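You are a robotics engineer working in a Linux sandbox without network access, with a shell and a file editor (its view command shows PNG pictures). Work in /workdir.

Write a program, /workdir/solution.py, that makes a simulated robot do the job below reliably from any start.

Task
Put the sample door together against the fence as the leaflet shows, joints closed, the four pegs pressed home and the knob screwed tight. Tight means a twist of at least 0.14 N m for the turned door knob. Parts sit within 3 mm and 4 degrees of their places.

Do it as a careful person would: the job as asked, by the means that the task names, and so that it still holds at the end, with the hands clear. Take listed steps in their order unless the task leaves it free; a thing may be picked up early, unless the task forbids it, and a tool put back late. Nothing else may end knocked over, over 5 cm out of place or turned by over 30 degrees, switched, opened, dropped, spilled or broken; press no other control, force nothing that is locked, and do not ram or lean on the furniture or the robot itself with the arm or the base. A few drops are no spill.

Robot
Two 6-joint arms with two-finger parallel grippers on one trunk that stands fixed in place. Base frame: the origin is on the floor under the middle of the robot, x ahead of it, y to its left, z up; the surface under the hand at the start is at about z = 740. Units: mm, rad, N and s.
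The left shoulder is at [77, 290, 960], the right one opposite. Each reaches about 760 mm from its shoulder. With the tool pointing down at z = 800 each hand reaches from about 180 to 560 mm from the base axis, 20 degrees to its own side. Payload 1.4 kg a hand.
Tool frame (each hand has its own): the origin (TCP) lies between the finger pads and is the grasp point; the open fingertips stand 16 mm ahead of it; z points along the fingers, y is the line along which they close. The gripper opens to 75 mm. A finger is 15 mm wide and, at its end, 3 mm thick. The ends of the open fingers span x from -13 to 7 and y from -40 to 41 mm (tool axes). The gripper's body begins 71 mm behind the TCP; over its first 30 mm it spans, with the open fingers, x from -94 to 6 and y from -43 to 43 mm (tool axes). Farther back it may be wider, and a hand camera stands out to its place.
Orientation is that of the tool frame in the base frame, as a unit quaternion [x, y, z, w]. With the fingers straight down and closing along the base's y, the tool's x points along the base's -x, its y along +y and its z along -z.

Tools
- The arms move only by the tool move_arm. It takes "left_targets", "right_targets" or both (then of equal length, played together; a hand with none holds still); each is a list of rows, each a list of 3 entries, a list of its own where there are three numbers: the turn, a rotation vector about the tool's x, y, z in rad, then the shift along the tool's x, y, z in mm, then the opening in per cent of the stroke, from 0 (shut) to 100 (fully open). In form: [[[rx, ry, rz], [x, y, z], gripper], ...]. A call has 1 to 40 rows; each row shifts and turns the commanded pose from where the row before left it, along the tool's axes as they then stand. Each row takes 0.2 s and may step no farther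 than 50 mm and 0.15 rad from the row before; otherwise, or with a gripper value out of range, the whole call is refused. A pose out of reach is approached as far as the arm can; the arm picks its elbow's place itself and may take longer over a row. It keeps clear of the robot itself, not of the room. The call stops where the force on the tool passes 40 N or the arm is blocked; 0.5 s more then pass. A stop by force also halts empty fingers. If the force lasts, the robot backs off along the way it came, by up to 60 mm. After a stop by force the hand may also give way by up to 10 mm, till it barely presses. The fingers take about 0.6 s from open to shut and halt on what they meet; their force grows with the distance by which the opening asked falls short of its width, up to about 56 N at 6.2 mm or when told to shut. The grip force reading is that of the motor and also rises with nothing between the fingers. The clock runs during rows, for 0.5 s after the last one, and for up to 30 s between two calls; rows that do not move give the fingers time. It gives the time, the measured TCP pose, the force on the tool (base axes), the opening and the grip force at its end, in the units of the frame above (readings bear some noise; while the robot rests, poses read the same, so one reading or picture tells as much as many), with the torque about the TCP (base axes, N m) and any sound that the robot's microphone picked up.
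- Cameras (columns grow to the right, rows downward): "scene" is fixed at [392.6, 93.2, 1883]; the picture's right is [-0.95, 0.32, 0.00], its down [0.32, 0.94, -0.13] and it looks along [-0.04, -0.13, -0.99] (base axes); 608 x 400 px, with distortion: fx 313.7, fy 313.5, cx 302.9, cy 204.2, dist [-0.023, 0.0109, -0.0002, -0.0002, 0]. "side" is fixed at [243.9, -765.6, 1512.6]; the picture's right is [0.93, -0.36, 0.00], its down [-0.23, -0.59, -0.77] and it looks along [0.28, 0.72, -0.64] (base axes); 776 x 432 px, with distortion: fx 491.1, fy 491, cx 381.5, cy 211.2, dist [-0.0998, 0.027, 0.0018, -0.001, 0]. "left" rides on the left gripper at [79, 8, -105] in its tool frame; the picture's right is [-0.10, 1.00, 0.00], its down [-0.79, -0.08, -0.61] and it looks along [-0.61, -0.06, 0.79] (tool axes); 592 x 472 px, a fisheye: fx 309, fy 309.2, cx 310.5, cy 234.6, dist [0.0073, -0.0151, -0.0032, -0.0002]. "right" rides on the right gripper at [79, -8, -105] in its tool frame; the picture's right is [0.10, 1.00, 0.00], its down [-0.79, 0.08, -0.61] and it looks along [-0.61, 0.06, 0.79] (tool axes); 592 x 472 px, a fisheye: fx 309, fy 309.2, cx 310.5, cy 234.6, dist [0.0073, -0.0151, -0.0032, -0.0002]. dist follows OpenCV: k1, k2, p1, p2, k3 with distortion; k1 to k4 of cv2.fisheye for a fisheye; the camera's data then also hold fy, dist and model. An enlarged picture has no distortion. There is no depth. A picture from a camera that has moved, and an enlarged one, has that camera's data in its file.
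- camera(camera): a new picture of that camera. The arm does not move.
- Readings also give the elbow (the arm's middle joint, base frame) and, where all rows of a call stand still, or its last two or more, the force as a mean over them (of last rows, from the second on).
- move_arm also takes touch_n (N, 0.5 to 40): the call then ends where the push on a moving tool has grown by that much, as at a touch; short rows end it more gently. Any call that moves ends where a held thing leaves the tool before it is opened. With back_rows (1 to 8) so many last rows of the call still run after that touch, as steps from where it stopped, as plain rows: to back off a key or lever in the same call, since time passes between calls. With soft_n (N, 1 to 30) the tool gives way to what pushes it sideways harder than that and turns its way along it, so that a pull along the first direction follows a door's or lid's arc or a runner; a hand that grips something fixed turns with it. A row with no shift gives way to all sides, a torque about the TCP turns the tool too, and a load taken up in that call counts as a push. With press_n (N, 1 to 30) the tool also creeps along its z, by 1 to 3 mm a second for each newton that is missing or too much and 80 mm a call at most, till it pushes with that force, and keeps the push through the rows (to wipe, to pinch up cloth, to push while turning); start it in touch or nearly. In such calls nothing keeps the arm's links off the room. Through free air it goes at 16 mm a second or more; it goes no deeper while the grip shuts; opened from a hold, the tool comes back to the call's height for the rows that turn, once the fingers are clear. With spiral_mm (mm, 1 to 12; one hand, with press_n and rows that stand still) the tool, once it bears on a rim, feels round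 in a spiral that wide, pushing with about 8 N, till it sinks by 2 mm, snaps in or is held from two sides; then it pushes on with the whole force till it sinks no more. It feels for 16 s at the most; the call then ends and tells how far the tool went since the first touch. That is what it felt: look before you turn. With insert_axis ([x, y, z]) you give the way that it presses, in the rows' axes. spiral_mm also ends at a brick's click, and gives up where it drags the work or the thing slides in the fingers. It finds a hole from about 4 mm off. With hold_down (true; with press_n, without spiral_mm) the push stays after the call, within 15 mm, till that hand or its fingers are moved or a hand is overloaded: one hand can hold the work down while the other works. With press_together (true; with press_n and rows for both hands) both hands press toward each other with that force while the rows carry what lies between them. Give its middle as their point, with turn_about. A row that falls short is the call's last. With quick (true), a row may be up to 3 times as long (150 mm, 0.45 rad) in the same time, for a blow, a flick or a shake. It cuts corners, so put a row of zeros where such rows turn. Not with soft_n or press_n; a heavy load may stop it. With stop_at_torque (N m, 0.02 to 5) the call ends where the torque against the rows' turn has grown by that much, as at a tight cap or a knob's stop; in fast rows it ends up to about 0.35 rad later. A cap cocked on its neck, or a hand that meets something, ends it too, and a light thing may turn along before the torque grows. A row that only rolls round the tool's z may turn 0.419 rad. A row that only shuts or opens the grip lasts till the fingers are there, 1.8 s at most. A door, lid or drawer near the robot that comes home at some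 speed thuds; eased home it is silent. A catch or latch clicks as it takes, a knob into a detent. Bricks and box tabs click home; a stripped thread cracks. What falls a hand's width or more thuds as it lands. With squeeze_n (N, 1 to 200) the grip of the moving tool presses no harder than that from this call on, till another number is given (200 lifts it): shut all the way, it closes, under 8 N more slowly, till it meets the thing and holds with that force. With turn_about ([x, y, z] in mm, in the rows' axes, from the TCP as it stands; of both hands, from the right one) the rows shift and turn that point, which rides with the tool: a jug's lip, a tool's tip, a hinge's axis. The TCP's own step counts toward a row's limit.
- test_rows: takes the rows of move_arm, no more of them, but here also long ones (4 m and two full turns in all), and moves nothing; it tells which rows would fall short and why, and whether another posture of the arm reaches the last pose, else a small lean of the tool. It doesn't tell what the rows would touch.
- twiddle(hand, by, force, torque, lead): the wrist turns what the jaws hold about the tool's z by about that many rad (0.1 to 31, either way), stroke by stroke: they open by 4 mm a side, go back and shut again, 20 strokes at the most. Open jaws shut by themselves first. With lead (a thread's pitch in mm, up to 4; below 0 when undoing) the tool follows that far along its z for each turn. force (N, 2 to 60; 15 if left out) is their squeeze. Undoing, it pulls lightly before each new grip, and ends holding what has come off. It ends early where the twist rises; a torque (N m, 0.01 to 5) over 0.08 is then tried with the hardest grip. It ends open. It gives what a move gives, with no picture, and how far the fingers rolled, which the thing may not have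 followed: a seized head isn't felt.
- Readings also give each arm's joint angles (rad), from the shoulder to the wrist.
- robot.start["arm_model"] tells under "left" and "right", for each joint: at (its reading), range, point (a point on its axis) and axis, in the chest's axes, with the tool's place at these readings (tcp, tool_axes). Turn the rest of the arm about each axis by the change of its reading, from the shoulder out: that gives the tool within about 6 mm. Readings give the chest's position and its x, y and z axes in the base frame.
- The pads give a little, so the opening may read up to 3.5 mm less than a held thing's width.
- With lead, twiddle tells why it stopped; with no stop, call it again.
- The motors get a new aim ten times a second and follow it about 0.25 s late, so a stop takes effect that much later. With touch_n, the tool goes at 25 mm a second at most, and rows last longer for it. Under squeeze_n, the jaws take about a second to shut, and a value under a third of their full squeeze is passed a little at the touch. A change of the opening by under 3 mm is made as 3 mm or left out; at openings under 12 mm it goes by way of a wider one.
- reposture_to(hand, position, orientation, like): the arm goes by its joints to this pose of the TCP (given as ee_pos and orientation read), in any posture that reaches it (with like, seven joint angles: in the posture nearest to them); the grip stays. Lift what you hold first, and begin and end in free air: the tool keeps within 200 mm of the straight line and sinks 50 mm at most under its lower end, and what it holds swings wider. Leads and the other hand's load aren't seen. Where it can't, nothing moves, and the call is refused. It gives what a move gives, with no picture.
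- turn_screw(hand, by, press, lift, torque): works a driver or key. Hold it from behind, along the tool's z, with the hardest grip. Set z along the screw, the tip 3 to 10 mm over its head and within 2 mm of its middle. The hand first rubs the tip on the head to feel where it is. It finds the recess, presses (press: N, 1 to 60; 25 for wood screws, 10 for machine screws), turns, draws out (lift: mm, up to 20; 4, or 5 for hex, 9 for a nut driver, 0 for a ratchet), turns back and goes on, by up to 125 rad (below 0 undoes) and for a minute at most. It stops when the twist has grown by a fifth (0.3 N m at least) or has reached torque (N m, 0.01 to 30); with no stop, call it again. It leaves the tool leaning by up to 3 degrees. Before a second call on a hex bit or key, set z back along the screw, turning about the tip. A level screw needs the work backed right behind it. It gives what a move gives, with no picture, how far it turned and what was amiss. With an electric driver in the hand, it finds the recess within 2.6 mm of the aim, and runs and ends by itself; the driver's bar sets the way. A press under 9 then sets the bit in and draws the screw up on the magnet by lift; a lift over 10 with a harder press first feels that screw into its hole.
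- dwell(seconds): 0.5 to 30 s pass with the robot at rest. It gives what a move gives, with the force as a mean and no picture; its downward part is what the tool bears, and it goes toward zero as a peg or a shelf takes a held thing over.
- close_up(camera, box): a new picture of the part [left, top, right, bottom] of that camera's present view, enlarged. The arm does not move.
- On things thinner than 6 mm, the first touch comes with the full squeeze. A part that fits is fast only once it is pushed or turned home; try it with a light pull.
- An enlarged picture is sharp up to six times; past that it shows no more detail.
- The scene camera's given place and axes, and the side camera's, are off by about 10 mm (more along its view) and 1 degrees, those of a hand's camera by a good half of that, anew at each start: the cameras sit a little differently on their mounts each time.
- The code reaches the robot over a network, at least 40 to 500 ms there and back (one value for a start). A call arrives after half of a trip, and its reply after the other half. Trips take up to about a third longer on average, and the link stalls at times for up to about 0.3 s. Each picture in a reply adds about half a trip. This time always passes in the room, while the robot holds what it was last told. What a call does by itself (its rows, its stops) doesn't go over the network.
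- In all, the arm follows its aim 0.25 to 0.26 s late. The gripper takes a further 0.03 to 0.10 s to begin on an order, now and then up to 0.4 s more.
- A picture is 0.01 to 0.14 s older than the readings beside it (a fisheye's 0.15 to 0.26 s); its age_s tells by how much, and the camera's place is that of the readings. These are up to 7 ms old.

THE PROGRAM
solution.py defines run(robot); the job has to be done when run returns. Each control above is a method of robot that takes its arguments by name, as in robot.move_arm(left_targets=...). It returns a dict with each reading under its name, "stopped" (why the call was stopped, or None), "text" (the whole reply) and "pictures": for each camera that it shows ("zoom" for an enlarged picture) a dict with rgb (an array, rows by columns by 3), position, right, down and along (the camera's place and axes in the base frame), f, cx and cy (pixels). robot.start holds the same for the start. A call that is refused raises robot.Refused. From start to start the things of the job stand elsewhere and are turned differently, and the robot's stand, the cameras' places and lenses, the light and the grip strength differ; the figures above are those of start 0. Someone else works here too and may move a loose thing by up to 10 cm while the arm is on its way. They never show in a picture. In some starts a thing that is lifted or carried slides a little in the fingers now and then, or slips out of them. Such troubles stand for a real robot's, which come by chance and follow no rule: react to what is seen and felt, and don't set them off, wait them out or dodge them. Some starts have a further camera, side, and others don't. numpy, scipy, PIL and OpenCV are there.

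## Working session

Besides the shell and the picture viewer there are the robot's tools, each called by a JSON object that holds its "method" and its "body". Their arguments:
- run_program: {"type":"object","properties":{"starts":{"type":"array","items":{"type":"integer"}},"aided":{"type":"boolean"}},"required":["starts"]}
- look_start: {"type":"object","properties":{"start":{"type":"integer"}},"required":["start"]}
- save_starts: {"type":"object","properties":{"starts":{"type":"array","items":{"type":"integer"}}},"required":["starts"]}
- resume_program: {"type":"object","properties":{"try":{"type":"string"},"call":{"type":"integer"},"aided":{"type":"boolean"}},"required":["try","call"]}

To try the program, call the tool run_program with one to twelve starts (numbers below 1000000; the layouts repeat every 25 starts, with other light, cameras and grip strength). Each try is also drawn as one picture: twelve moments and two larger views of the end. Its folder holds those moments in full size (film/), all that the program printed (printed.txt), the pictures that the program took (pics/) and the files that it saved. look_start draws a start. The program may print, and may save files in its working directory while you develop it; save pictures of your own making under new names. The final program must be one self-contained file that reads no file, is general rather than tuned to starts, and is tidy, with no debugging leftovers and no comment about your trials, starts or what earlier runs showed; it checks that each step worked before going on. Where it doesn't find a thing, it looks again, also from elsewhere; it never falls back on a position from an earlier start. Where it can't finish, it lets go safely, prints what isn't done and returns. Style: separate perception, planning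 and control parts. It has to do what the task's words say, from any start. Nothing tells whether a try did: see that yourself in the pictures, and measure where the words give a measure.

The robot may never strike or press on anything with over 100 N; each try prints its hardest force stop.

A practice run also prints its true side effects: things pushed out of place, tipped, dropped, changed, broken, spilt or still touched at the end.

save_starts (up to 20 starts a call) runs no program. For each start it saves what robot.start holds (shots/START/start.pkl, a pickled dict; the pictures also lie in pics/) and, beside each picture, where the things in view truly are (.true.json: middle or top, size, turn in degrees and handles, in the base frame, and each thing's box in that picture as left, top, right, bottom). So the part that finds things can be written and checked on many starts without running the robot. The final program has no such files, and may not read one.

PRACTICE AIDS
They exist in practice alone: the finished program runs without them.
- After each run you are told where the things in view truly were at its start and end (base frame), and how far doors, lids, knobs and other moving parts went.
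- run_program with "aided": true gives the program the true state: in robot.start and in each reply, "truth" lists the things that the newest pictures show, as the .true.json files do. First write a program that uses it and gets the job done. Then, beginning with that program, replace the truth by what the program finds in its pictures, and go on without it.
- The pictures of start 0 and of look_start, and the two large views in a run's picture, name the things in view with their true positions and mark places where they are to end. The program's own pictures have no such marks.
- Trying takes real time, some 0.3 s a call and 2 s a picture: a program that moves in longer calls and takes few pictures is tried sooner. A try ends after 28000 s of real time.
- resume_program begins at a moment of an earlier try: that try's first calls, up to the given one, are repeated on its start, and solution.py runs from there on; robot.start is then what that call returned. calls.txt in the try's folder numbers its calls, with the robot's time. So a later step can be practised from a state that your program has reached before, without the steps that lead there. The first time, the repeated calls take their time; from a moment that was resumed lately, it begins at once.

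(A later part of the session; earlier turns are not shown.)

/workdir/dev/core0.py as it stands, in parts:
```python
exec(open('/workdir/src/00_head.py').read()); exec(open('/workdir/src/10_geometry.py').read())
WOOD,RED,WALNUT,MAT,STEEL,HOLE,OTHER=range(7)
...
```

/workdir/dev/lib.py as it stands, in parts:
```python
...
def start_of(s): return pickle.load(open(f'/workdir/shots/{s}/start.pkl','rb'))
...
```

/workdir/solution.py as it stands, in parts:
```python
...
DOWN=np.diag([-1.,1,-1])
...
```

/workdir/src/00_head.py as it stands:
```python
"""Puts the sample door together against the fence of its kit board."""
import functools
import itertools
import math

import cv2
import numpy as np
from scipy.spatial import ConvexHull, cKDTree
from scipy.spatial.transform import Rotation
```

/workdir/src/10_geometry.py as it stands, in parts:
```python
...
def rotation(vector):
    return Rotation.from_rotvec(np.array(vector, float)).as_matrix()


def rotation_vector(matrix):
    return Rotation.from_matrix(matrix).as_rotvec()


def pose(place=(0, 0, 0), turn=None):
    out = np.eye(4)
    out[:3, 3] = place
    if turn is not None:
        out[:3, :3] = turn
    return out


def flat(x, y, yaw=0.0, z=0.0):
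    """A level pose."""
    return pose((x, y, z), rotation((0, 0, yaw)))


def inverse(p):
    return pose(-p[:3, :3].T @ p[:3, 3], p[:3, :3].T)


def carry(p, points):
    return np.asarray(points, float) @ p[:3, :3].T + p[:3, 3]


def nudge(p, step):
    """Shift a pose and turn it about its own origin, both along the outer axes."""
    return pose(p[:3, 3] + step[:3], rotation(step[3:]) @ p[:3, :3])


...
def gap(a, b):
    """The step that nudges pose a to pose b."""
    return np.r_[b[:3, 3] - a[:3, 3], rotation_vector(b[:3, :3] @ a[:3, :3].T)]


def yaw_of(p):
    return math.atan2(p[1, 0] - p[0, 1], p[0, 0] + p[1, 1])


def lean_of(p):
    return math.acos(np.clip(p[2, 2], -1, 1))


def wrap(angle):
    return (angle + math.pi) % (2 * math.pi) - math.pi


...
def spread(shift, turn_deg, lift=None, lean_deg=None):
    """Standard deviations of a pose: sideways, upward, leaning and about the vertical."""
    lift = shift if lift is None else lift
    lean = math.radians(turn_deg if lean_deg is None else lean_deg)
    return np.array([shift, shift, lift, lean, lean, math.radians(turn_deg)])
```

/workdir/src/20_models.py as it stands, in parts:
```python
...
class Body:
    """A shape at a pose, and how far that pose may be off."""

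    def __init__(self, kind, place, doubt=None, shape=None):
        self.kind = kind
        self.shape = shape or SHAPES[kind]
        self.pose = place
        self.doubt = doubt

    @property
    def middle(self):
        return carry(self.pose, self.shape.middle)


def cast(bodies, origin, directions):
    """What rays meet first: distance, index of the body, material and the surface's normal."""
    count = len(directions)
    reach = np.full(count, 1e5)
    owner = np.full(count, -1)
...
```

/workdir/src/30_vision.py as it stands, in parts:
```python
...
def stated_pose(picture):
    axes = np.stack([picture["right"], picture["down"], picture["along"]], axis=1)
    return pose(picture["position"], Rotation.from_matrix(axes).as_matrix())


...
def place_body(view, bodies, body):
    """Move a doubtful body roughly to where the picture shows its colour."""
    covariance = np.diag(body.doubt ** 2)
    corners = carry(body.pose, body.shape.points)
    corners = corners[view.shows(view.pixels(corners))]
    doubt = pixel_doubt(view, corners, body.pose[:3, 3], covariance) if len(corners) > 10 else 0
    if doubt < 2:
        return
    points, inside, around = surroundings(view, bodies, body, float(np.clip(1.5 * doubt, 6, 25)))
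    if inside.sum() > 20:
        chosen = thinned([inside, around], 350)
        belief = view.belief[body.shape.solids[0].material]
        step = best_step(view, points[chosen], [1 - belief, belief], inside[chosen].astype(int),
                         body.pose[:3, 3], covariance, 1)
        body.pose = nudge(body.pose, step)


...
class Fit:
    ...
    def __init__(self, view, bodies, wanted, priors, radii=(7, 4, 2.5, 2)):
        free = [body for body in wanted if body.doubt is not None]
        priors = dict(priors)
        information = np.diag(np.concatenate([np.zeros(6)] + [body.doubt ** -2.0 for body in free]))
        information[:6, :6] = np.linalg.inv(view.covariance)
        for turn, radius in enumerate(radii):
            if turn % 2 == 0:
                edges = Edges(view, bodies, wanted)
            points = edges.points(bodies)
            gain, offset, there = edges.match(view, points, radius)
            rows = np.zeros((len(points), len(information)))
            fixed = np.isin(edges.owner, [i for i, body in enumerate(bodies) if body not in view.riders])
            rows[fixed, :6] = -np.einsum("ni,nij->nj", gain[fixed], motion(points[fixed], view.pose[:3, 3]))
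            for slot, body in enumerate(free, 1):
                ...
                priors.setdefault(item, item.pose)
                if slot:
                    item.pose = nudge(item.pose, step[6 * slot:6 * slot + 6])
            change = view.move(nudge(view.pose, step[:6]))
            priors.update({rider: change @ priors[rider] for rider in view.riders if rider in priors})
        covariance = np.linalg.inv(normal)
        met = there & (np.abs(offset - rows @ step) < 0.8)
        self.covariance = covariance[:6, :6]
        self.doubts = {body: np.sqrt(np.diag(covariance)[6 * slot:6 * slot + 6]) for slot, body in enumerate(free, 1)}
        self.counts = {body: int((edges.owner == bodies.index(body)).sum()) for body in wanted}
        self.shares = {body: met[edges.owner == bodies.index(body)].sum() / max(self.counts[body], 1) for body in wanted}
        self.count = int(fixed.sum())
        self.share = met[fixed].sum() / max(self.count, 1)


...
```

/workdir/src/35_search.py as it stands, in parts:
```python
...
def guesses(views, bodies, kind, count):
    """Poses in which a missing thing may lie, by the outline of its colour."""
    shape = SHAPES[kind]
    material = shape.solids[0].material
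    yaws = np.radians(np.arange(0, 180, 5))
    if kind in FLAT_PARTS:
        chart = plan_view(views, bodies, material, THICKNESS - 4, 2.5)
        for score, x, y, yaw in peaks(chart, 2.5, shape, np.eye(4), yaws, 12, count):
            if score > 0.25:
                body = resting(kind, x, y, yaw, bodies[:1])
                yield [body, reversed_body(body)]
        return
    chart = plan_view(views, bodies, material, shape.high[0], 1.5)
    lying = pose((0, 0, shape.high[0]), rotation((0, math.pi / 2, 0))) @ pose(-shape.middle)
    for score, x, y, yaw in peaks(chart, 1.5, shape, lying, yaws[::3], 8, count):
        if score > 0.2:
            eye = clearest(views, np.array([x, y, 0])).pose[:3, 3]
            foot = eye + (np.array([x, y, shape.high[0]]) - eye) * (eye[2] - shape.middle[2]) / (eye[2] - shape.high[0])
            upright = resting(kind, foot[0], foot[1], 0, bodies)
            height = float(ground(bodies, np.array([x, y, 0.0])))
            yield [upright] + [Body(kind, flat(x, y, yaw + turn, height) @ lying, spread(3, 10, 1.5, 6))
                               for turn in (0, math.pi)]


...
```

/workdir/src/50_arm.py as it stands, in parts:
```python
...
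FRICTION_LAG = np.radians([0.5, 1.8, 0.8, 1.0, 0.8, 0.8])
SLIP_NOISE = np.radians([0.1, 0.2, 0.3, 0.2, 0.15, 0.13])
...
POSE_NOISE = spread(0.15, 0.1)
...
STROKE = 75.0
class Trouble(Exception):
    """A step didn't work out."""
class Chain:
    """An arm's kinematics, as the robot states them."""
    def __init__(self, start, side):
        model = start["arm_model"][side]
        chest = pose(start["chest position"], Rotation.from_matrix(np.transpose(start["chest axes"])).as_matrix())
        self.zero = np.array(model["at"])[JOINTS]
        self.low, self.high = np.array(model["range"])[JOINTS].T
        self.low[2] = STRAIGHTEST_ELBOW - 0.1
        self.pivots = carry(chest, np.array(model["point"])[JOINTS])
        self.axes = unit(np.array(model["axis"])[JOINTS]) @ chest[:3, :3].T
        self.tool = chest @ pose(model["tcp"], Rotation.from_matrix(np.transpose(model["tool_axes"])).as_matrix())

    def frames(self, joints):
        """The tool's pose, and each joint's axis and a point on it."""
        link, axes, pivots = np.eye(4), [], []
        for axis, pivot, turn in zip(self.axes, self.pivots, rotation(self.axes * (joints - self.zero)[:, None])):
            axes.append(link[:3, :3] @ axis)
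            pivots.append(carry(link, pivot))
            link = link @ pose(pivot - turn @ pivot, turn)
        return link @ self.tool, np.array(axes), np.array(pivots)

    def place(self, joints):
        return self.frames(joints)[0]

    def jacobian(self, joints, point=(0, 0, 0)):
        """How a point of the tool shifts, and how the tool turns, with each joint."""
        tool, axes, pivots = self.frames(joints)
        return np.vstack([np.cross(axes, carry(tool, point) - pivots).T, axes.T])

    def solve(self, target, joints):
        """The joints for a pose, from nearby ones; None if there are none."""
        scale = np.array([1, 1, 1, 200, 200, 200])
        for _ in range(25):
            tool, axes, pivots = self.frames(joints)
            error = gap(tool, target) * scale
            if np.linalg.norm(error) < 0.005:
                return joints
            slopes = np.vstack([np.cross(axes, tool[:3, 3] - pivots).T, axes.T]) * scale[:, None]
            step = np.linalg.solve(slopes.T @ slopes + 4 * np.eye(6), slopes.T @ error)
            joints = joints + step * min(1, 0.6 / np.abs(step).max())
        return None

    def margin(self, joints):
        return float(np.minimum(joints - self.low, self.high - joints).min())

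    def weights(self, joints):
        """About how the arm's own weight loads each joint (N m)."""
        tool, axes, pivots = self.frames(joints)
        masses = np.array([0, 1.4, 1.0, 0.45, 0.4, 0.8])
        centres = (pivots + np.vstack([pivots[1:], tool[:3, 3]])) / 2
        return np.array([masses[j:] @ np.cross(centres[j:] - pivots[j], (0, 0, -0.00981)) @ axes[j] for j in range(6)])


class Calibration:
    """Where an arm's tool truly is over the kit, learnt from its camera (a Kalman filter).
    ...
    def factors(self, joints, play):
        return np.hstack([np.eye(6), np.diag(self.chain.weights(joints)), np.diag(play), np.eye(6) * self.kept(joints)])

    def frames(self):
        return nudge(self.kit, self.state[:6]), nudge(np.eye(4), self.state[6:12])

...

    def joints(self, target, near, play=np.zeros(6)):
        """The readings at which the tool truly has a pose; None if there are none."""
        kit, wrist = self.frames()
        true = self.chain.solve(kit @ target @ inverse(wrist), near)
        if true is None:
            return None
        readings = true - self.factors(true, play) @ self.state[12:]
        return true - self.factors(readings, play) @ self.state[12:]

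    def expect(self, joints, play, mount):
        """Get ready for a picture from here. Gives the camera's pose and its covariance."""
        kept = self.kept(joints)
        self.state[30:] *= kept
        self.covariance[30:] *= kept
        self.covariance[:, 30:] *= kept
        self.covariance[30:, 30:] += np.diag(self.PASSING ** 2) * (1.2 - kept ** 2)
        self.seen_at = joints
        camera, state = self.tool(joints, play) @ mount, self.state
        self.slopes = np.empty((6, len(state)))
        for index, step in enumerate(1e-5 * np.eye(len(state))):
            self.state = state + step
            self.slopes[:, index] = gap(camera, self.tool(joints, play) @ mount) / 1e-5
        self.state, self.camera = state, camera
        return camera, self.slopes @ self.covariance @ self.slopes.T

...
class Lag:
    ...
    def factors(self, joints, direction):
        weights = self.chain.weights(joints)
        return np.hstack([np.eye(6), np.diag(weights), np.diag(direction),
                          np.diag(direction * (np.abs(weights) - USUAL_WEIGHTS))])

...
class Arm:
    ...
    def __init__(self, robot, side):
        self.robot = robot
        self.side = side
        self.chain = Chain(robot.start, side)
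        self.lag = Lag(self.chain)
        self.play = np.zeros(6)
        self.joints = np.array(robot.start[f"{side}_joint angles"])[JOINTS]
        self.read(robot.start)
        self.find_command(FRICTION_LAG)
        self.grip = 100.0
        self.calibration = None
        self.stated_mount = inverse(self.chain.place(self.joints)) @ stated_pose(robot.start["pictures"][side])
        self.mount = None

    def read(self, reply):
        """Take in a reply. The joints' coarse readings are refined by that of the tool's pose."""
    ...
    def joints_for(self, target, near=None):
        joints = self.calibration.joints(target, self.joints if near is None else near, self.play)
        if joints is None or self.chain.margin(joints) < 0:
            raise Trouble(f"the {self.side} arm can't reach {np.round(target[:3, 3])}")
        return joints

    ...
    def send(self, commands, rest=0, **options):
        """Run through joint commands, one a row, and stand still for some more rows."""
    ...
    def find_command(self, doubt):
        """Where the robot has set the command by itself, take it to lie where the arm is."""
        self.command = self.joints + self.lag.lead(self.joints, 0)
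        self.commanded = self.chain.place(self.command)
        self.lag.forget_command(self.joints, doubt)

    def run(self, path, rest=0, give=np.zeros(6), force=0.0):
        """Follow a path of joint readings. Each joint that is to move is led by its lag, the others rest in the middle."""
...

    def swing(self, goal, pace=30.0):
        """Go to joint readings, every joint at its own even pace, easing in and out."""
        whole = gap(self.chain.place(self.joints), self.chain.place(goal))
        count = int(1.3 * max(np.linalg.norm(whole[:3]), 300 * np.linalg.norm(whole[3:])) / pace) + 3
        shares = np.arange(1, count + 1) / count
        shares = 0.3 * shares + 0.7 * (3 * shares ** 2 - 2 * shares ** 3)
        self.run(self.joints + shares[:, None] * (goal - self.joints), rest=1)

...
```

```bash
cd /workdir; cat > /tmp/a.py <<'E'
import sys; sys.path.insert(0,'/workdir/dev')
from lib import *
L=pickle.load(open('runs/017_start11/log.pkl','rb'))
D=np.degrees; c=Chain(start_of(11),'right')
f=lambda v:' '.join('%5.2f'%x if abs(x)>1e-6 else '    .' for x in v)
L=[d for d in L if d['h']=='right']
for i,d in enumerate(L):
    if 150<i<215: print(i,'%2d'%d['n'],'want',f(D(d['goal']-d['q0'])),'| err',f(D(d['q']-d['goal'])),'| lag',f(D(d['u']-d['q'])))
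X=L[-1]['cmd']@inverse(L[-1]['raw']); print(X@L[0]['first'],L[0]['first'])
E
python3 /tmp/a.py
```

```text
151  1 want     .     .     .     .     . -0.35 | err -0.03  0.00 -0.00 -0.00 -0.03  0.18 | lag  0.24  0.03 -0.53  0.35 -0.11 -0.81
152  1 want     .     .     .     .     . -0.11 | err -0.00  0.00  0.00  0.00  0.01 -0.12 | lag  0.20  0.01 -0.50  0.33 -0.14 -0.54
153  1 want     .     .     .     .     .  0.14 | err -0.01 -0.00 -0.00 -0.00 -0.00 -0.02 | lag  0.21  0.01 -0.50  0.34 -0.13  1.03
154  1 want     .  0.17     .     .     .  0.18 | err -0.03 -0.03 -0.05 -0.01  0.00  0.11 | lag  0.22  1.82 -0.47  0.35 -0.15  0.90
155  1 want -0.43  1.31 -2.21  0.76 -0.23 -0.71 | err  0.02 -0.06  0.35 -0.26 -0.18 -0.09 | lag -0.20  1.86 -1.84  1.59 -0.70 -0.58
156  1 want     .     .     .     .  0.29  0.37 | err -0.01 -0.04 -0.08  0.20 -0.11 -0.08 | lag  0.20  0.06 -0.46  0.21  0.76  1.08
157  1 want     .     .     . -0.23     . -0.25 | err -0.00 -0.00 -0.03  0.20 -0.01  0.08 | lag  0.19  0.04 -0.53 -0.80 -0.06 -0.72
158  1 want     .     .     .     .     .  0.16 | err  0.11 -0.02 -0.01 -0.05  0.01  0.02 | lag  0.08  0.06 -0.56  0.46 -0.08  0.99
159  1 want     .     .     .     .  0.35     . | err  0.03  0.01  0.00 -0.00 -0.02  0.00 | lag  0.15  0.03 -0.57  0.41  0.69  0.17
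160  8 want -11.11 -2.24 -0.86 -10.69  2.28 -12.62 | err -0.03  0.12 -0.72  0.17  0.19 -0.06 | lag -0.15 -1.88 -0.86 -0.78  0.54 -0.62
161  1 want     .  0.23     .  0.51 -0.31     . | err  0.11 -0.14 -0.03  0.09 -0.09 -0.11 | lag  0.09  1.95 -0.42  1.52 -0.76  0.28
162  1 want     .     .     .     .  0.36     . | err  0.10 -0.15  0.11 -0.09 -0.01  0.11 | lag  0.10  0.14 -0.56  0.52  0.71  0.06
163  1 want     .  0.25     .     .  0.41  0.20 | err  0.11 -0.10 -0.11  0.10  0.38  0.21 | lag  0.08  1.96 -0.36  0.33  0.31  0.81
164  1 want     .     .     .     .     . -0.20 | err -0.01 -0.00  0.00 -0.00 -0.12 -0.08 | lag  0.20  0.03 -0.43  0.41 -0.02 -0.62
165  1 want -0.43     .     .     . -1.27     . | err  0.12 -0.00  0.02 -0.08  0.19  0.04 | lag -0.30  0.08 -0.51  0.52 -1.09  0.11
166  1 want     .     .     .     .     . -0.46 | err  0.05 -0.01 -0.02  0.10 -0.13  0.08 | lag  0.09  0.08 -0.47  0.35 -0.05 -0.76
167  1 want     .     .     .     .  0.44  0.24 | err  0.06 -0.08  0.13 -0.12 -0.14 -0.01 | lag  0.08  0.13 -0.60  0.54  0.72  0.97
168  1 want     .     .     .     .  0.32     . | err  0.07 -0.02  0.01  0.02  0.09  0.10 | lag  0.07  0.09 -0.48  0.40  0.51  0.03
169  1 want     .     .     .     .     . -0.23 | err -0.07 -0.00 -0.01 -0.01 -0.14 -0.10 | lag  0.21  0.06 -0.46  0.43 -0.03 -0.59
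170  1 want     .     .     .     .     .  0.18 | err  0.01  0.04 -0.09  0.11 -0.00  0.05 | lag  0.13  0.04 -0.40  0.33 -0.16  0.92
171  4 want -0.10  1.46  4.82 -6.49 -0.18  0.05 | err -0.02  0.27 -0.52  0.44 -0.10  0.13 | lag -0.21  1.63  1.00 -1.21 -0.85  0.83
172  1 want -0.24  1.16 -2.07  0.69 -0.01 -0.37 | err  0.02 -0.30  0.99 -0.36 -0.26  0.18 | lag -0.26  2.09 -2.36  1.89 -0.67 -0.88
173  1 want     .     .     . -0.77  0.34 -0.25 | err  0.03 -0.04 -0.30  0.61 -0.06 -0.03 | lag  0.09  0.10 -0.24 -1.47  0.70 -0.71
174  1 want     .     .     .     .  0.18  0.30 | err  0.07 -0.03 -0.00 -0.01  0.22 -0.02 | lag  0.06  0.10 -0.53  0.32  0.43  0.94
175 10 want -15.41 -6.00  2.57 28.56 -10.10 -13.34 | err  0.08 -0.26  0.50 -0.28  0.18  0.06 | lag -0.33 -1.34  0.09  1.27 -1.07 -0.76
176  1 want     .     .     . -0.19     .     . | err  0.03  0.12 -0.09  0.11 -0.05 -0.13 | lag  0.04  0.08 -0.46 -0.73 -0.16  0.22
177  1 want     .     .     .     .     . -0.11 | err -0.04 -0.00  0.01  0.01 -0.01 -0.11 | lag  0.10  0.19 -0.54  0.22 -0.22 -0.61
178  1 want     .     .     .     .     .  0.22 | err  0.00  0.00 -0.00 -0.00 -0.00 -0.11 | lag  0.07  0.19 -0.54  0.23 -0.24  1.08
179  1 want     .     .     .     .     .  0.11 | err -0.01 -0.01 -0.00  0.00  0.00  0.12 | lag  0.08  0.20 -0.55  0.23 -0.22  0.85
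180  1 want     .     .     .     .     . -0.10 | err  0.04  0.00 -0.00 -0.00  0.01 -0.03 | lag  0.03  0.19 -0.53  0.22 -0.23 -0.68
181  1 want     .     .     .     .     . -0.11 | err  0.03  0.00 -0.00 -0.00 -0.02 -0.11 | lag  0.03  0.19 -0.53  0.23 -0.21 -0.61
182  1 want     .     .     .     .  0.26  0.38 | err  0.01 -0.00 -0.00 -0.00 -0.08 -0.16 | lag  0.06  0.17 -0.52  0.22  0.57  1.11
183  1 want -0.19     .     .     . -0.39     . | err  0.08 -0.00 -0.02  0.09  0.23 -0.00 | lag -0.39  0.19 -0.51  0.13 -1.18  0.16
184  4 want -0.05  1.85  3.63 -5.45 -0.13  0.06 | err -0.08  0.14 -0.06 -0.13 -0.28  0.12 | lag -0.23  1.75  0.51 -0.53 -0.75  0.87
185  1 want     .     .     .     .     . -0.34 | err  0.01 -0.09  0.05 -0.03  0.06  0.15 | lag  0.02  0.24 -0.57  0.29 -0.28 -0.85
186  1 want -0.02  1.41 -2.58  1.29  0.21 -0.02 | err -0.07 -0.27 -0.11 -0.37 -0.11 -0.20 | lag -0.25  2.12 -1.39  1.48  0.64 -0.51
187  1 want     .  0.33     .  0.47     .  0.26 | err  0.02  0.24 -0.18  0.31 -0.01 -0.14 | lag  0.01  1.69 -0.33  0.91 -0.20  1.11
188  1 want     .     .     .     .     .  0.13 | err -0.02 -0.09  0.02 -0.10 -0.10  0.10 | lag  0.04  0.24 -0.50  0.37 -0.11  0.87
189 12 want 28.77 -3.34 -1.22  4.29  0.22 28.56 | err  0.02 -0.30 -0.32 -0.09  0.19  0.02 | lag  0.38 -1.29 -1.20  1.25  0.33  0.93
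190  1 want     .  0.48     .  0.41     .  0.19 | err -0.02  0.14 -0.05  0.17 -0.00  0.10 | lag  0.04  1.74 -0.38  1.01 -0.33  0.85
191  1 want     .     .     .     .     .  0.19 | err -0.17  0.11 -0.04 -0.09 -0.08  0.09 | lag  0.19  0.04 -0.36  0.34 -0.25  0.82
192  1 want     .     .     .     . -0.52 -0.60 | err -0.02 -0.03  0.03 -0.12  0.30  0.33 | lag  0.05  0.11 -0.42  0.37 -1.38 -1.08
193  1 want     .     .     .     . -0.39 -0.52 | err -0.02 -0.00  0.01  0.01 -0.12  0.12 | lag  0.05  0.09 -0.40  0.25 -1.07 -0.95
194  1 want     .     .     .     .     . -0.19 | err  0.01 -0.00 -0.00  0.00  0.10  0.00 | lag  0.01  0.08 -0.37  0.25 -0.50 -0.85
195  1 want     .     .     .     .     .  0.10 | err -0.01 -0.00  0.02  0.02  0.01 -0.04 | lag  0.04  0.08 -0.38  0.21 -0.40  0.85
196  1 want     .     .     .     .     .  0.13 | err  0.01  0.00 -0.00 -0.00 -0.00 -0.13 | lag  0.02  0.08 -0.36  0.25 -0.39  0.94
197  1 want     .     .     .     .     .  0.10 | err -0.01  0.00 -0.00 -0.00 -0.00 -0.09 | lag  0.03  0.07 -0.35  0.24 -0.39  0.90
198  1 want     .     .     .     .     .  0.10 | err -0.05  0.04 -0.08  0.06  0.00 -0.10 | lag  0.08  0.05 -0.29  0.18 -0.39  0.91
199  1 want     .     .     .     .     .  0.22 | err -0.00  0.00 -0.00 -0.01  0.00 -0.22 | lag  0.03  0.10 -0.39  0.26 -0.40  1.04
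200  4 want  0.25  1.26  4.46 -6.09  0.51  0.20 | err  0.05  0.11  0.40 -0.05 -0.10 -0.09 | lag  0.34  1.68  0.21 -0.57  0.49  0.92
201  1 want     . -0.36     . -0.34  0.21     . | err -0.10  0.11 -0.01  0.09  0.08 -0.01 | lag  0.10 -1.74 -0.43 -0.70  0.34  0.02
202  1 want     .     .     .     . -0.29  0.27 | err -0.02 -0.05 -0.00  0.03  0.11  0.02 | lag  0.02  0.08 -0.43  0.22 -1.25  0.82
203  1 want -0.37  1.39 -2.52  1.21 -0.01 -0.63 | err  0.06  0.04 -0.40 -0.10 -0.20  0.17 | lag -0.42  1.69 -0.99  1.22 -0.96 -0.99
204  1 want     .     .     .  0.56  0.43     . | err  0.02  0.20 -0.01  0.02 -0.05 -0.23 | lag -0.03 -0.18 -0.33  1.11  0.45  0.20
205 23 want -2.40 -20.46 26.62 -6.47 -0.18 -92.27 | err -0.04 -0.15  0.28 -0.33 -0.19  0.19 | lag -0.34 -1.25  0.27 -0.36 -0.83 -1.04
206  4 want  0.04  2.77  3.15 -5.73  0.19 -0.19 | err  0.24 -0.01  0.42 -0.19  0.20 -0.21 | lag  0.13  1.65 -0.00 -0.34  0.44 -0.76
207  1 want     . -0.23     . -0.29  0.28  0.36 | err -0.07  0.14 -0.02  0.08  0.11 -0.30 | lag  0.09 -1.48 -0.57 -0.57  0.46  1.08
208  1 want     .     .     .     . -0.25     . | err -0.00 -0.15  0.04 -0.10 -0.05  0.12 | lag  0.02  0.29 -0.62  0.50 -0.96 -0.16
209  1 want -0.65  1.22 -2.00  1.06 -0.29 -0.46 | err  0.06 -0.02  0.50 -0.54  0.01 -0.12 | lag -0.42  1.69 -2.04  1.86 -1.02 -0.77
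210  1 want     . -0.31     .     .     .     . | err  0.00  0.29 -0.33  0.26  0.11 -0.00 | lag -0.03 -1.61 -0.39  0.25 -0.35 -0.03
211 23 want -13.45 16.38 -35.55  5.43  4.53 76.17 | err -0.11 -0.03  0.03  0.32 -0.06 -0.19 | lag -0.27  1.96 -1.83  1.36  0.53  1.00
212  1 want     .     .     . -0.36 -0.28     . | err -0.02 -0.09  0.03  0.14 -0.22 -0.00 | lag  0.07  0.27 -0.83 -0.85 -0.77  0.07
213  1 want     .     .     .     .  0.23  0.31 | err  0.02 -0.01  0.02 -0.09 -0.01 -0.03 | lag  0.03  0.18 -0.80  0.47  0.57  0.94
214  1 want     .     .     .     .     . -0.14 | err -0.02 -0.00  0.00  0.01 -0.12 -0.14 | lag  0.07  0.18 -0.80  0.38 -0.06 -0.60
[[  -1.      0.01   -0.02  246.2 ]
 [   0.01    1.      0.   -477.01]
 [   0.02    0.     -1.    971.77]
 [   0.      0.      0.      1.  ]] [[  -1.      0.01   -0.02  246.17]
 [   0.01    1.     -0.   -478.31]
 [   0.02   -0.     -1.    972.41]
 [   0.      0.      0.      1.  ]]
```

```bash
cd /workdir; python3 - <<'E'
import re
def sub(f,a,b,n=1):
    s=open(f).read(); assert s.count(a)>=1,(f,a); open(f,'w').write(s.replace(a,b) if n==0 else s.replace(a,b,n))
sub('src/00_head.py','from scipy.spatial.transform import Rotation\n','from scipy.spatial.transform import Rotation\nfrom scipy.special import ndtr\n')
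sub('src/10_geometry.py','''def yaw_of(p):''','''def blend(a, b, share):
    return nudge(a, share * gap(a, b))


def twice(turn):
    """Applies a turn to both halves of a step."""
    return np.kron(np.eye(2), turn)


def yaw_of(p):''')
sub('src/20_models.py','and how far that pose may be off."""','and how far that pose may be off (in its own axes)."""')
sub('src/20_models.py','''        return carry(self.pose, self.shape.middle)
''','''        return carry(self.pose, self.shape.middle)

    @property
    def covariance(self):
        axes = twice(self.pose[:3, :3])
        return axes * self.doubt ** 2 @ axes.T
''')
sub('src/30_vision.py','    covariance = np.diag(body.doubt ** 2)\n','    covariance = body.covariance\n')
sub('src/30_vision.py','''        information = np.diag(np.concatenate([np.zeros(6)] + [body.doubt ** -2.0 for body in free]))
        information[:6, :6] = np.linalg.inv(view.covariance)
''','''        information = block_diag(*(np.linalg.inv(item.covariance) for item in [view] + free))
''')
sub('src/00_head.py','from scipy.spatial import','from scipy.linalg import block_diag\nfrom scipy.spatial import')
sub('src/30_vision.py','''        self.doubts = {body: np.sqrt(np.diag(covariance)[6 * slot:6 * slot + 6]) for slot, body in enumerate(free, 1)}
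''','''        axes = block_diag(np.eye(6), *(twice(body.pose[:3, :3]) for body in free))
        self.doubts = dict(zip(free, np.sqrt(np.diag(axes.T @ covariance @ axes)).reshape(-1, 6)[1:]))
''')
sub('src/35_search.py','spread(3, 10, 1.5, 6)','spread(2.5, 8)')
s=open('src/50_arm.py').read()
i=s.index('    def frames(self, joints):'); j=s.index('    def weights(self, joints):')
s=s[:i]+'''    def frames(self, joints):
        """The tool's pose, and each joint's axis and a point on it. Takes one set of joints or many."""
        angles = (joints - self.zero)[..., None, None]
        steps = np.eye(4) + np.sin(angles) * self.screws + (1 - np.cos(angles)) * (self.screws @ self.screws)
        links = np.stack(list(itertools.accumulate(np.moveaxis(steps, -3, 0), np.matmul)), axis=-3)
        axes, pivots = (np.einsum("...nij,nj->...ni", links[..., :3, :3], items) for items in (self.axes, self.pivots))
        return links[..., -1, :, :] @ self.tool, axes, pivots + links[..., :3, 3]

    def place(self, joints):
        return self.frames(joints)[0]

    def jacobian(self, joints, point=(0, 0, 0)):
        """How a point of the tool shifts, and how the tool turns, with each joint."""
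        tool, axes, pivots = self.frames(joints)
        return np.vstack([np.cross(axes, carry(tool, point) - pivots).T, axes.T])

    def guess(self, targets):
        """Joints that head the arm and the hand about the right way for these poses."""
        def bearing(p):
            return np.arctan2(p[..., 1, 3] - self.pivots[0, 1], p[..., 0, 3] - self.pivots[0, 0])
        swing = bearing(targets) - bearing(self.tool)
        turn = targets[..., :3, :3] @ self.tool[:3, :3].T
        yaw = np.arctan2(turn[..., 1, 0] - turn[..., 0, 1], turn[..., 0, 0] + turn[..., 1, 1])
        joints = np.tile(self.zero, (*swing.shape, 1))
        joints[..., 0] += swing
        joints[..., 5] = wrap(joints[..., 5] + swing - yaw)
        return joints

    def solve(self, targets, joints):
        """The joints for one pose or many, from nearby ones; NaN where there are none."""
        for _ in range(20):
            tool, axes, pivots = self.frames(joints)
            turn = rotation_vector(targets[..., :3, :3] @ np.swapaxes(tool[..., :3, :3], -1, -2))
            error = np.concatenate([targets[..., :3, 3] - tool[..., :3, 3], 200 * turn], axis=-1)
            missed = np.linalg.norm(error, axis=-1, keepdims=True) > 0.005
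            if not missed.any():
                break
            slopes = np.concatenate([np.cross(axes, tool[..., None, :3, 3] - pivots), 200 * axes], axis=-1)
            step = np.linalg.solve(slopes @ np.swapaxes(slopes, -1, -2) + 4 * np.eye(6), slopes @ error[..., None])[..., 0]
            joints = joints + step / np.maximum(1, np.abs(step).max(axis=-1, keepdims=True) / 0.5)
        return np.where(missed, np.nan, joints)

    def margin(self, joints):
        """How far the joints are from their ends; below 0 if they are beyond them."""
        return np.nan_to_num(np.minimum(joints - self.low, self.high - joints).min(axis=-1), nan=-1.0)

'''+s[j:]
s=s.replace('''        self.tool = chest @ pose(model["tcp"]''','''        self.screws = np.zeros((6, 4, 4))
        self.screws[:, :3, :3] = np.cross(np.eye(3), self.axes[:, None])
        self.screws[:, :3, 3] = np.cross(self.pivots, self.axes)
        self.tool = chest @ pose(model["tcp"]''')
i=s.index('    def joints(self, target, near'); j=s.index('    def expect(self')
s=s[:i]+'''    def true_joints(self, targets, near=None):
        kit, wrist = self.frames()
        targets = kit @ targets @ inverse(wrist)
        return self.chain.solve(targets, self.chain.guess(targets) if near is None else near)

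    def joints(self, target, near, play):
        """The readings at which the tool truly has a pose; NaN if there are none."""
        true = self.true_joints(target, near)
        readings = true - self.factors(true, play) @ self.state[12:]
        return true - self.factors(readings, play) @ self.state[12:]

    def margins(self, targets):
        """How far the joints would be from their ends at each of many poses."""
        return self.chain.margin(self.true_joints(targets) - self.state[12:18])

'''+s[j:]
s=s.replace('''        joints = self.calibration.joints(target, self.joints if near is None else near, self.play)
        if joints is None or self.chain.margin(joints) < 0:''','''        joints = self.calibration.joints(target, near, self.play)
        if self.chain.margin(joints) < 0:''')
i=s.index('    def swing(self')
s=s[:i]+'''    def swing(self, target, pace=30.0):
        """Go to a pose the way the joints like best, but keep the hand's height and lean even."""
        start, goal = self.tool, self.joints_for(target)
        count = int(1.3 * max(np.linalg.norm(gap(start, target)[:3]), 300 * np.abs(goal - self.joints).max()) / pace) + 3
        shares = np.arange(1, count + 1) / count
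        leans = [pose((0, 0, end[2, 3]), rotation((0, 0, -heading(end))) @ end[:3, :3]) for end in (start, target)]
        path = []
        for share in 0.3 * shares + 0.7 * (3 * shares ** 2 - 2 * shares ** 3):
            plain = self.joints + share * (goal - self.joints)
            tool = self.calibration.tool(plain, self.play)
            even = self.calibration.joints(flat(*tool[:2, 3], heading(tool)) @ blend(*leans, share), plain, self.play)
            path.append(even if self.chain.margin(even) > 0 else plain)
        self.run(path, rest=1)

    def line(self, target, pace=8.0, give=np.zeros(6), force=0.0):
        """Move the tool straight to a pose."""
        start = self.tool
        whole = gap(start, target)
        count = int(max(np.linalg.norm(whole[:3]), 150 * np.linalg.norm(whole[3:])) / pace) + 1
        path = [self.joints]
        for share in np.arange(1, count + 1) / count:
            path.append(self.joints_for(blend(start, target, share), path[-1]))
        self.run(path[1:], 1, give, force)

    def error(self, target, point=(0, 0, 0)):
        """The step that would bring a point of the tool to where the target has it."""
        return gap(self.tool @ pose(point), target @ pose(point))

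    def correction(self, error, tolerance, point):
        """The joint steps likeliest to bring an error within its tolerance. Each joint that moves adds its slip."""
        slopes = twice(self.calibration.frames()[0][:3, :3].T) @ self.chain.jacobian(self.joints, point)
        slopes, wanted = slopes / tolerance[:, None], error / tolerance
        options = []
        for chosen in np.array(list(itertools.product((False, True), repeat=6)))[1:]:
            step = np.zeros(6)
            step[chosen] = np.linalg.lstsq(slopes[:, chosen], wanted, rcond=None)[0]
            left = wanted - slopes @ step
            scatter = np.linalg.norm(slopes * SLIP_NOISE * np.where(chosen, 1, 0.15), axis=1)
            options.append((np.prod(ndtr((1 - left) / scatter) - ndtr((-1 - left) / scatter)), step))
        return max(options, key=lambda option: option[0])[1]

    def settle(self, target, tolerance, point=(0, 0, 0), tries=8):
        """Correct the pose till a point of the tool is within the tolerance, which widens a little with each try."""
        for attempt in range(tries + 1):
            error = self.error(target, point)
            if np.all(np.abs(error) <= tolerance * (1 + 0.08 * attempt)):
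                return
            if attempt < tries:
                step = self.correction(error, tolerance, point)
                self.run([self.joints + step], rest=int(np.abs(step).max() > 0.012))
        if np.any(np.abs(error) > 3 * tolerance):
            raise Trouble(f"the {self.side} hand is held back by {error[:3].round()} mm")

    def set_opening(self, opening, **options):
        self.grip = float(np.clip(100 * opening / STROKE, 0, 100))
        self.send([], 2, **options)

    def picture(self):
        """A picture from the hand's camera, taken at rest."""
        for _ in range(3):
            picture = self.robot.camera(camera=self.side)["pictures"][self.side]
            drift = gap(self.chain.place(self.joints), stated_pose(picture) @ inverse(self.stated_mount))
            if np.all(np.abs(drift) < 4 * POSE_NOISE):
                break
            self.send([], 1)
        return picture
'''
s=s.replace("self.find_command(FRICTION_LAG)","self.find_command(SLIP_NOISE)")
open('src/50_arm.py','w').write(s)
sub('src/10_geometry.py','''def lean_of(p):''','''def heading(tool):
    """The yaw of a hand that points about down: 0 with the fingers closing along y."""
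    return math.atan2(-tool[0, 1], tool[1, 1])


def lean_of(p):''')
E
cat > /tmp/a.py <<'E'
import sys; sys.path.insert(0,'/workdir/dev')
from lib import *
st=start_of(11); c=Chain(st,'right'); print(c.place(c.zero),st['right_ee_pos'])
cal=Calibration(c,flat(0,0,0,757)); DOWN=np.diag([-1.,1,-1])
def ori(yaw,tilt): return rotation((0,0,np.radians(yaw)))@rotation((0,-np.radians(tilt),0))@DOWN
R=np.arange(200,720,10)
for z in(20,70):
  for yaw in(0,45,90,110):
    for tilt in(0,10,20,30,40):
        T=np.array([pose((60+r,-300,z),ori(yaw,tilt)) for r in R]); t=time.time(); m=cal.margins(T); ok=R[m>.1]
        print(f'z{z} y{yaw} t{tilt}:',(ok.min(),ok.max()) if len(ok) else None,end=' ')
    print()
T=np.array([pose((60+r,-300,z),ori(yaw,tilt)) for r in R]*40); t=time.time(); cal.margins(T); print(len(T),time.time()-t)
t=time.time()
for i in range(100): cal.joints(T[20],None,np.zeros(6))
print((time.time()-t)/100)
E
python3 /tmp/a.py | sed 's/np.int64//g'
```

```text
[[  -1.      0.01   -0.02  246.3 ]
 [   0.01    1.     -0.   -478.4 ]
 [   0.02   -0.     -1.    972.3 ]
 [   0.      0.      0.      1.  ]] [246.0, -478.5, 972.4]
z20 y0 t0: ((200), (480)) z20 y0 t10: ((200), (520)) z20 y0 t20: ((200), (560)) z20 y0 t30: ((210), (600)) z20 y0 t40: ((250), (640)) 
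z20 y45 t0: ((200), (490)) z20 y45 t10: ((200), (520)) z20 y45 t20: ((200), (550)) z20 y45 t30: ((200), (580)) z20 y45 t40: ((200), (610)) 
z20 y90 t0: ((200), (520)) z20 y90 t10: ((200), (520)) z20 y90 t20: ((200), (520)) z20 y90 t30: ((200), (510)) z20 y90 t40: ((240), (510)) 
z20 y110 t0: ((200), (530)) z20 y110 t10: ((200), (520)) z20 y110 t20: None z20 y110 t30: None z20 y110 t40: None 
z70 y0 t0: ((200), (470)) z70 y0 t10: ((200), (510)) z70 y0 t20: ((200), (550)) z70 y0 t30: ((200), (600)) z70 y0 t40: ((220), (640)) 
z70 y45 t0: ((200), (480)) z70 y45 t10: ((200), (510)) z70 y45 t20: ((200), (540)) z70 y45 t30: ((200), (570)) z70 y45 t40: ((200), (600)) 
z70 y90 t0: ((200), (510)) z70 y90 t10: ((200), (510)) z70 y90 t20: ((200), (510)) z70 y90 t30: ((200), (510)) z70 y90 t40: ((240), (500)) 
z70 y110 t0: ((200), (520)) z70 y110 t10: ((200), (510)) z70 y110 t20: None z70 y110 t30: None z70 y110 t40: None 
2080 0.1953446865081787
0.0010599255561828612
```

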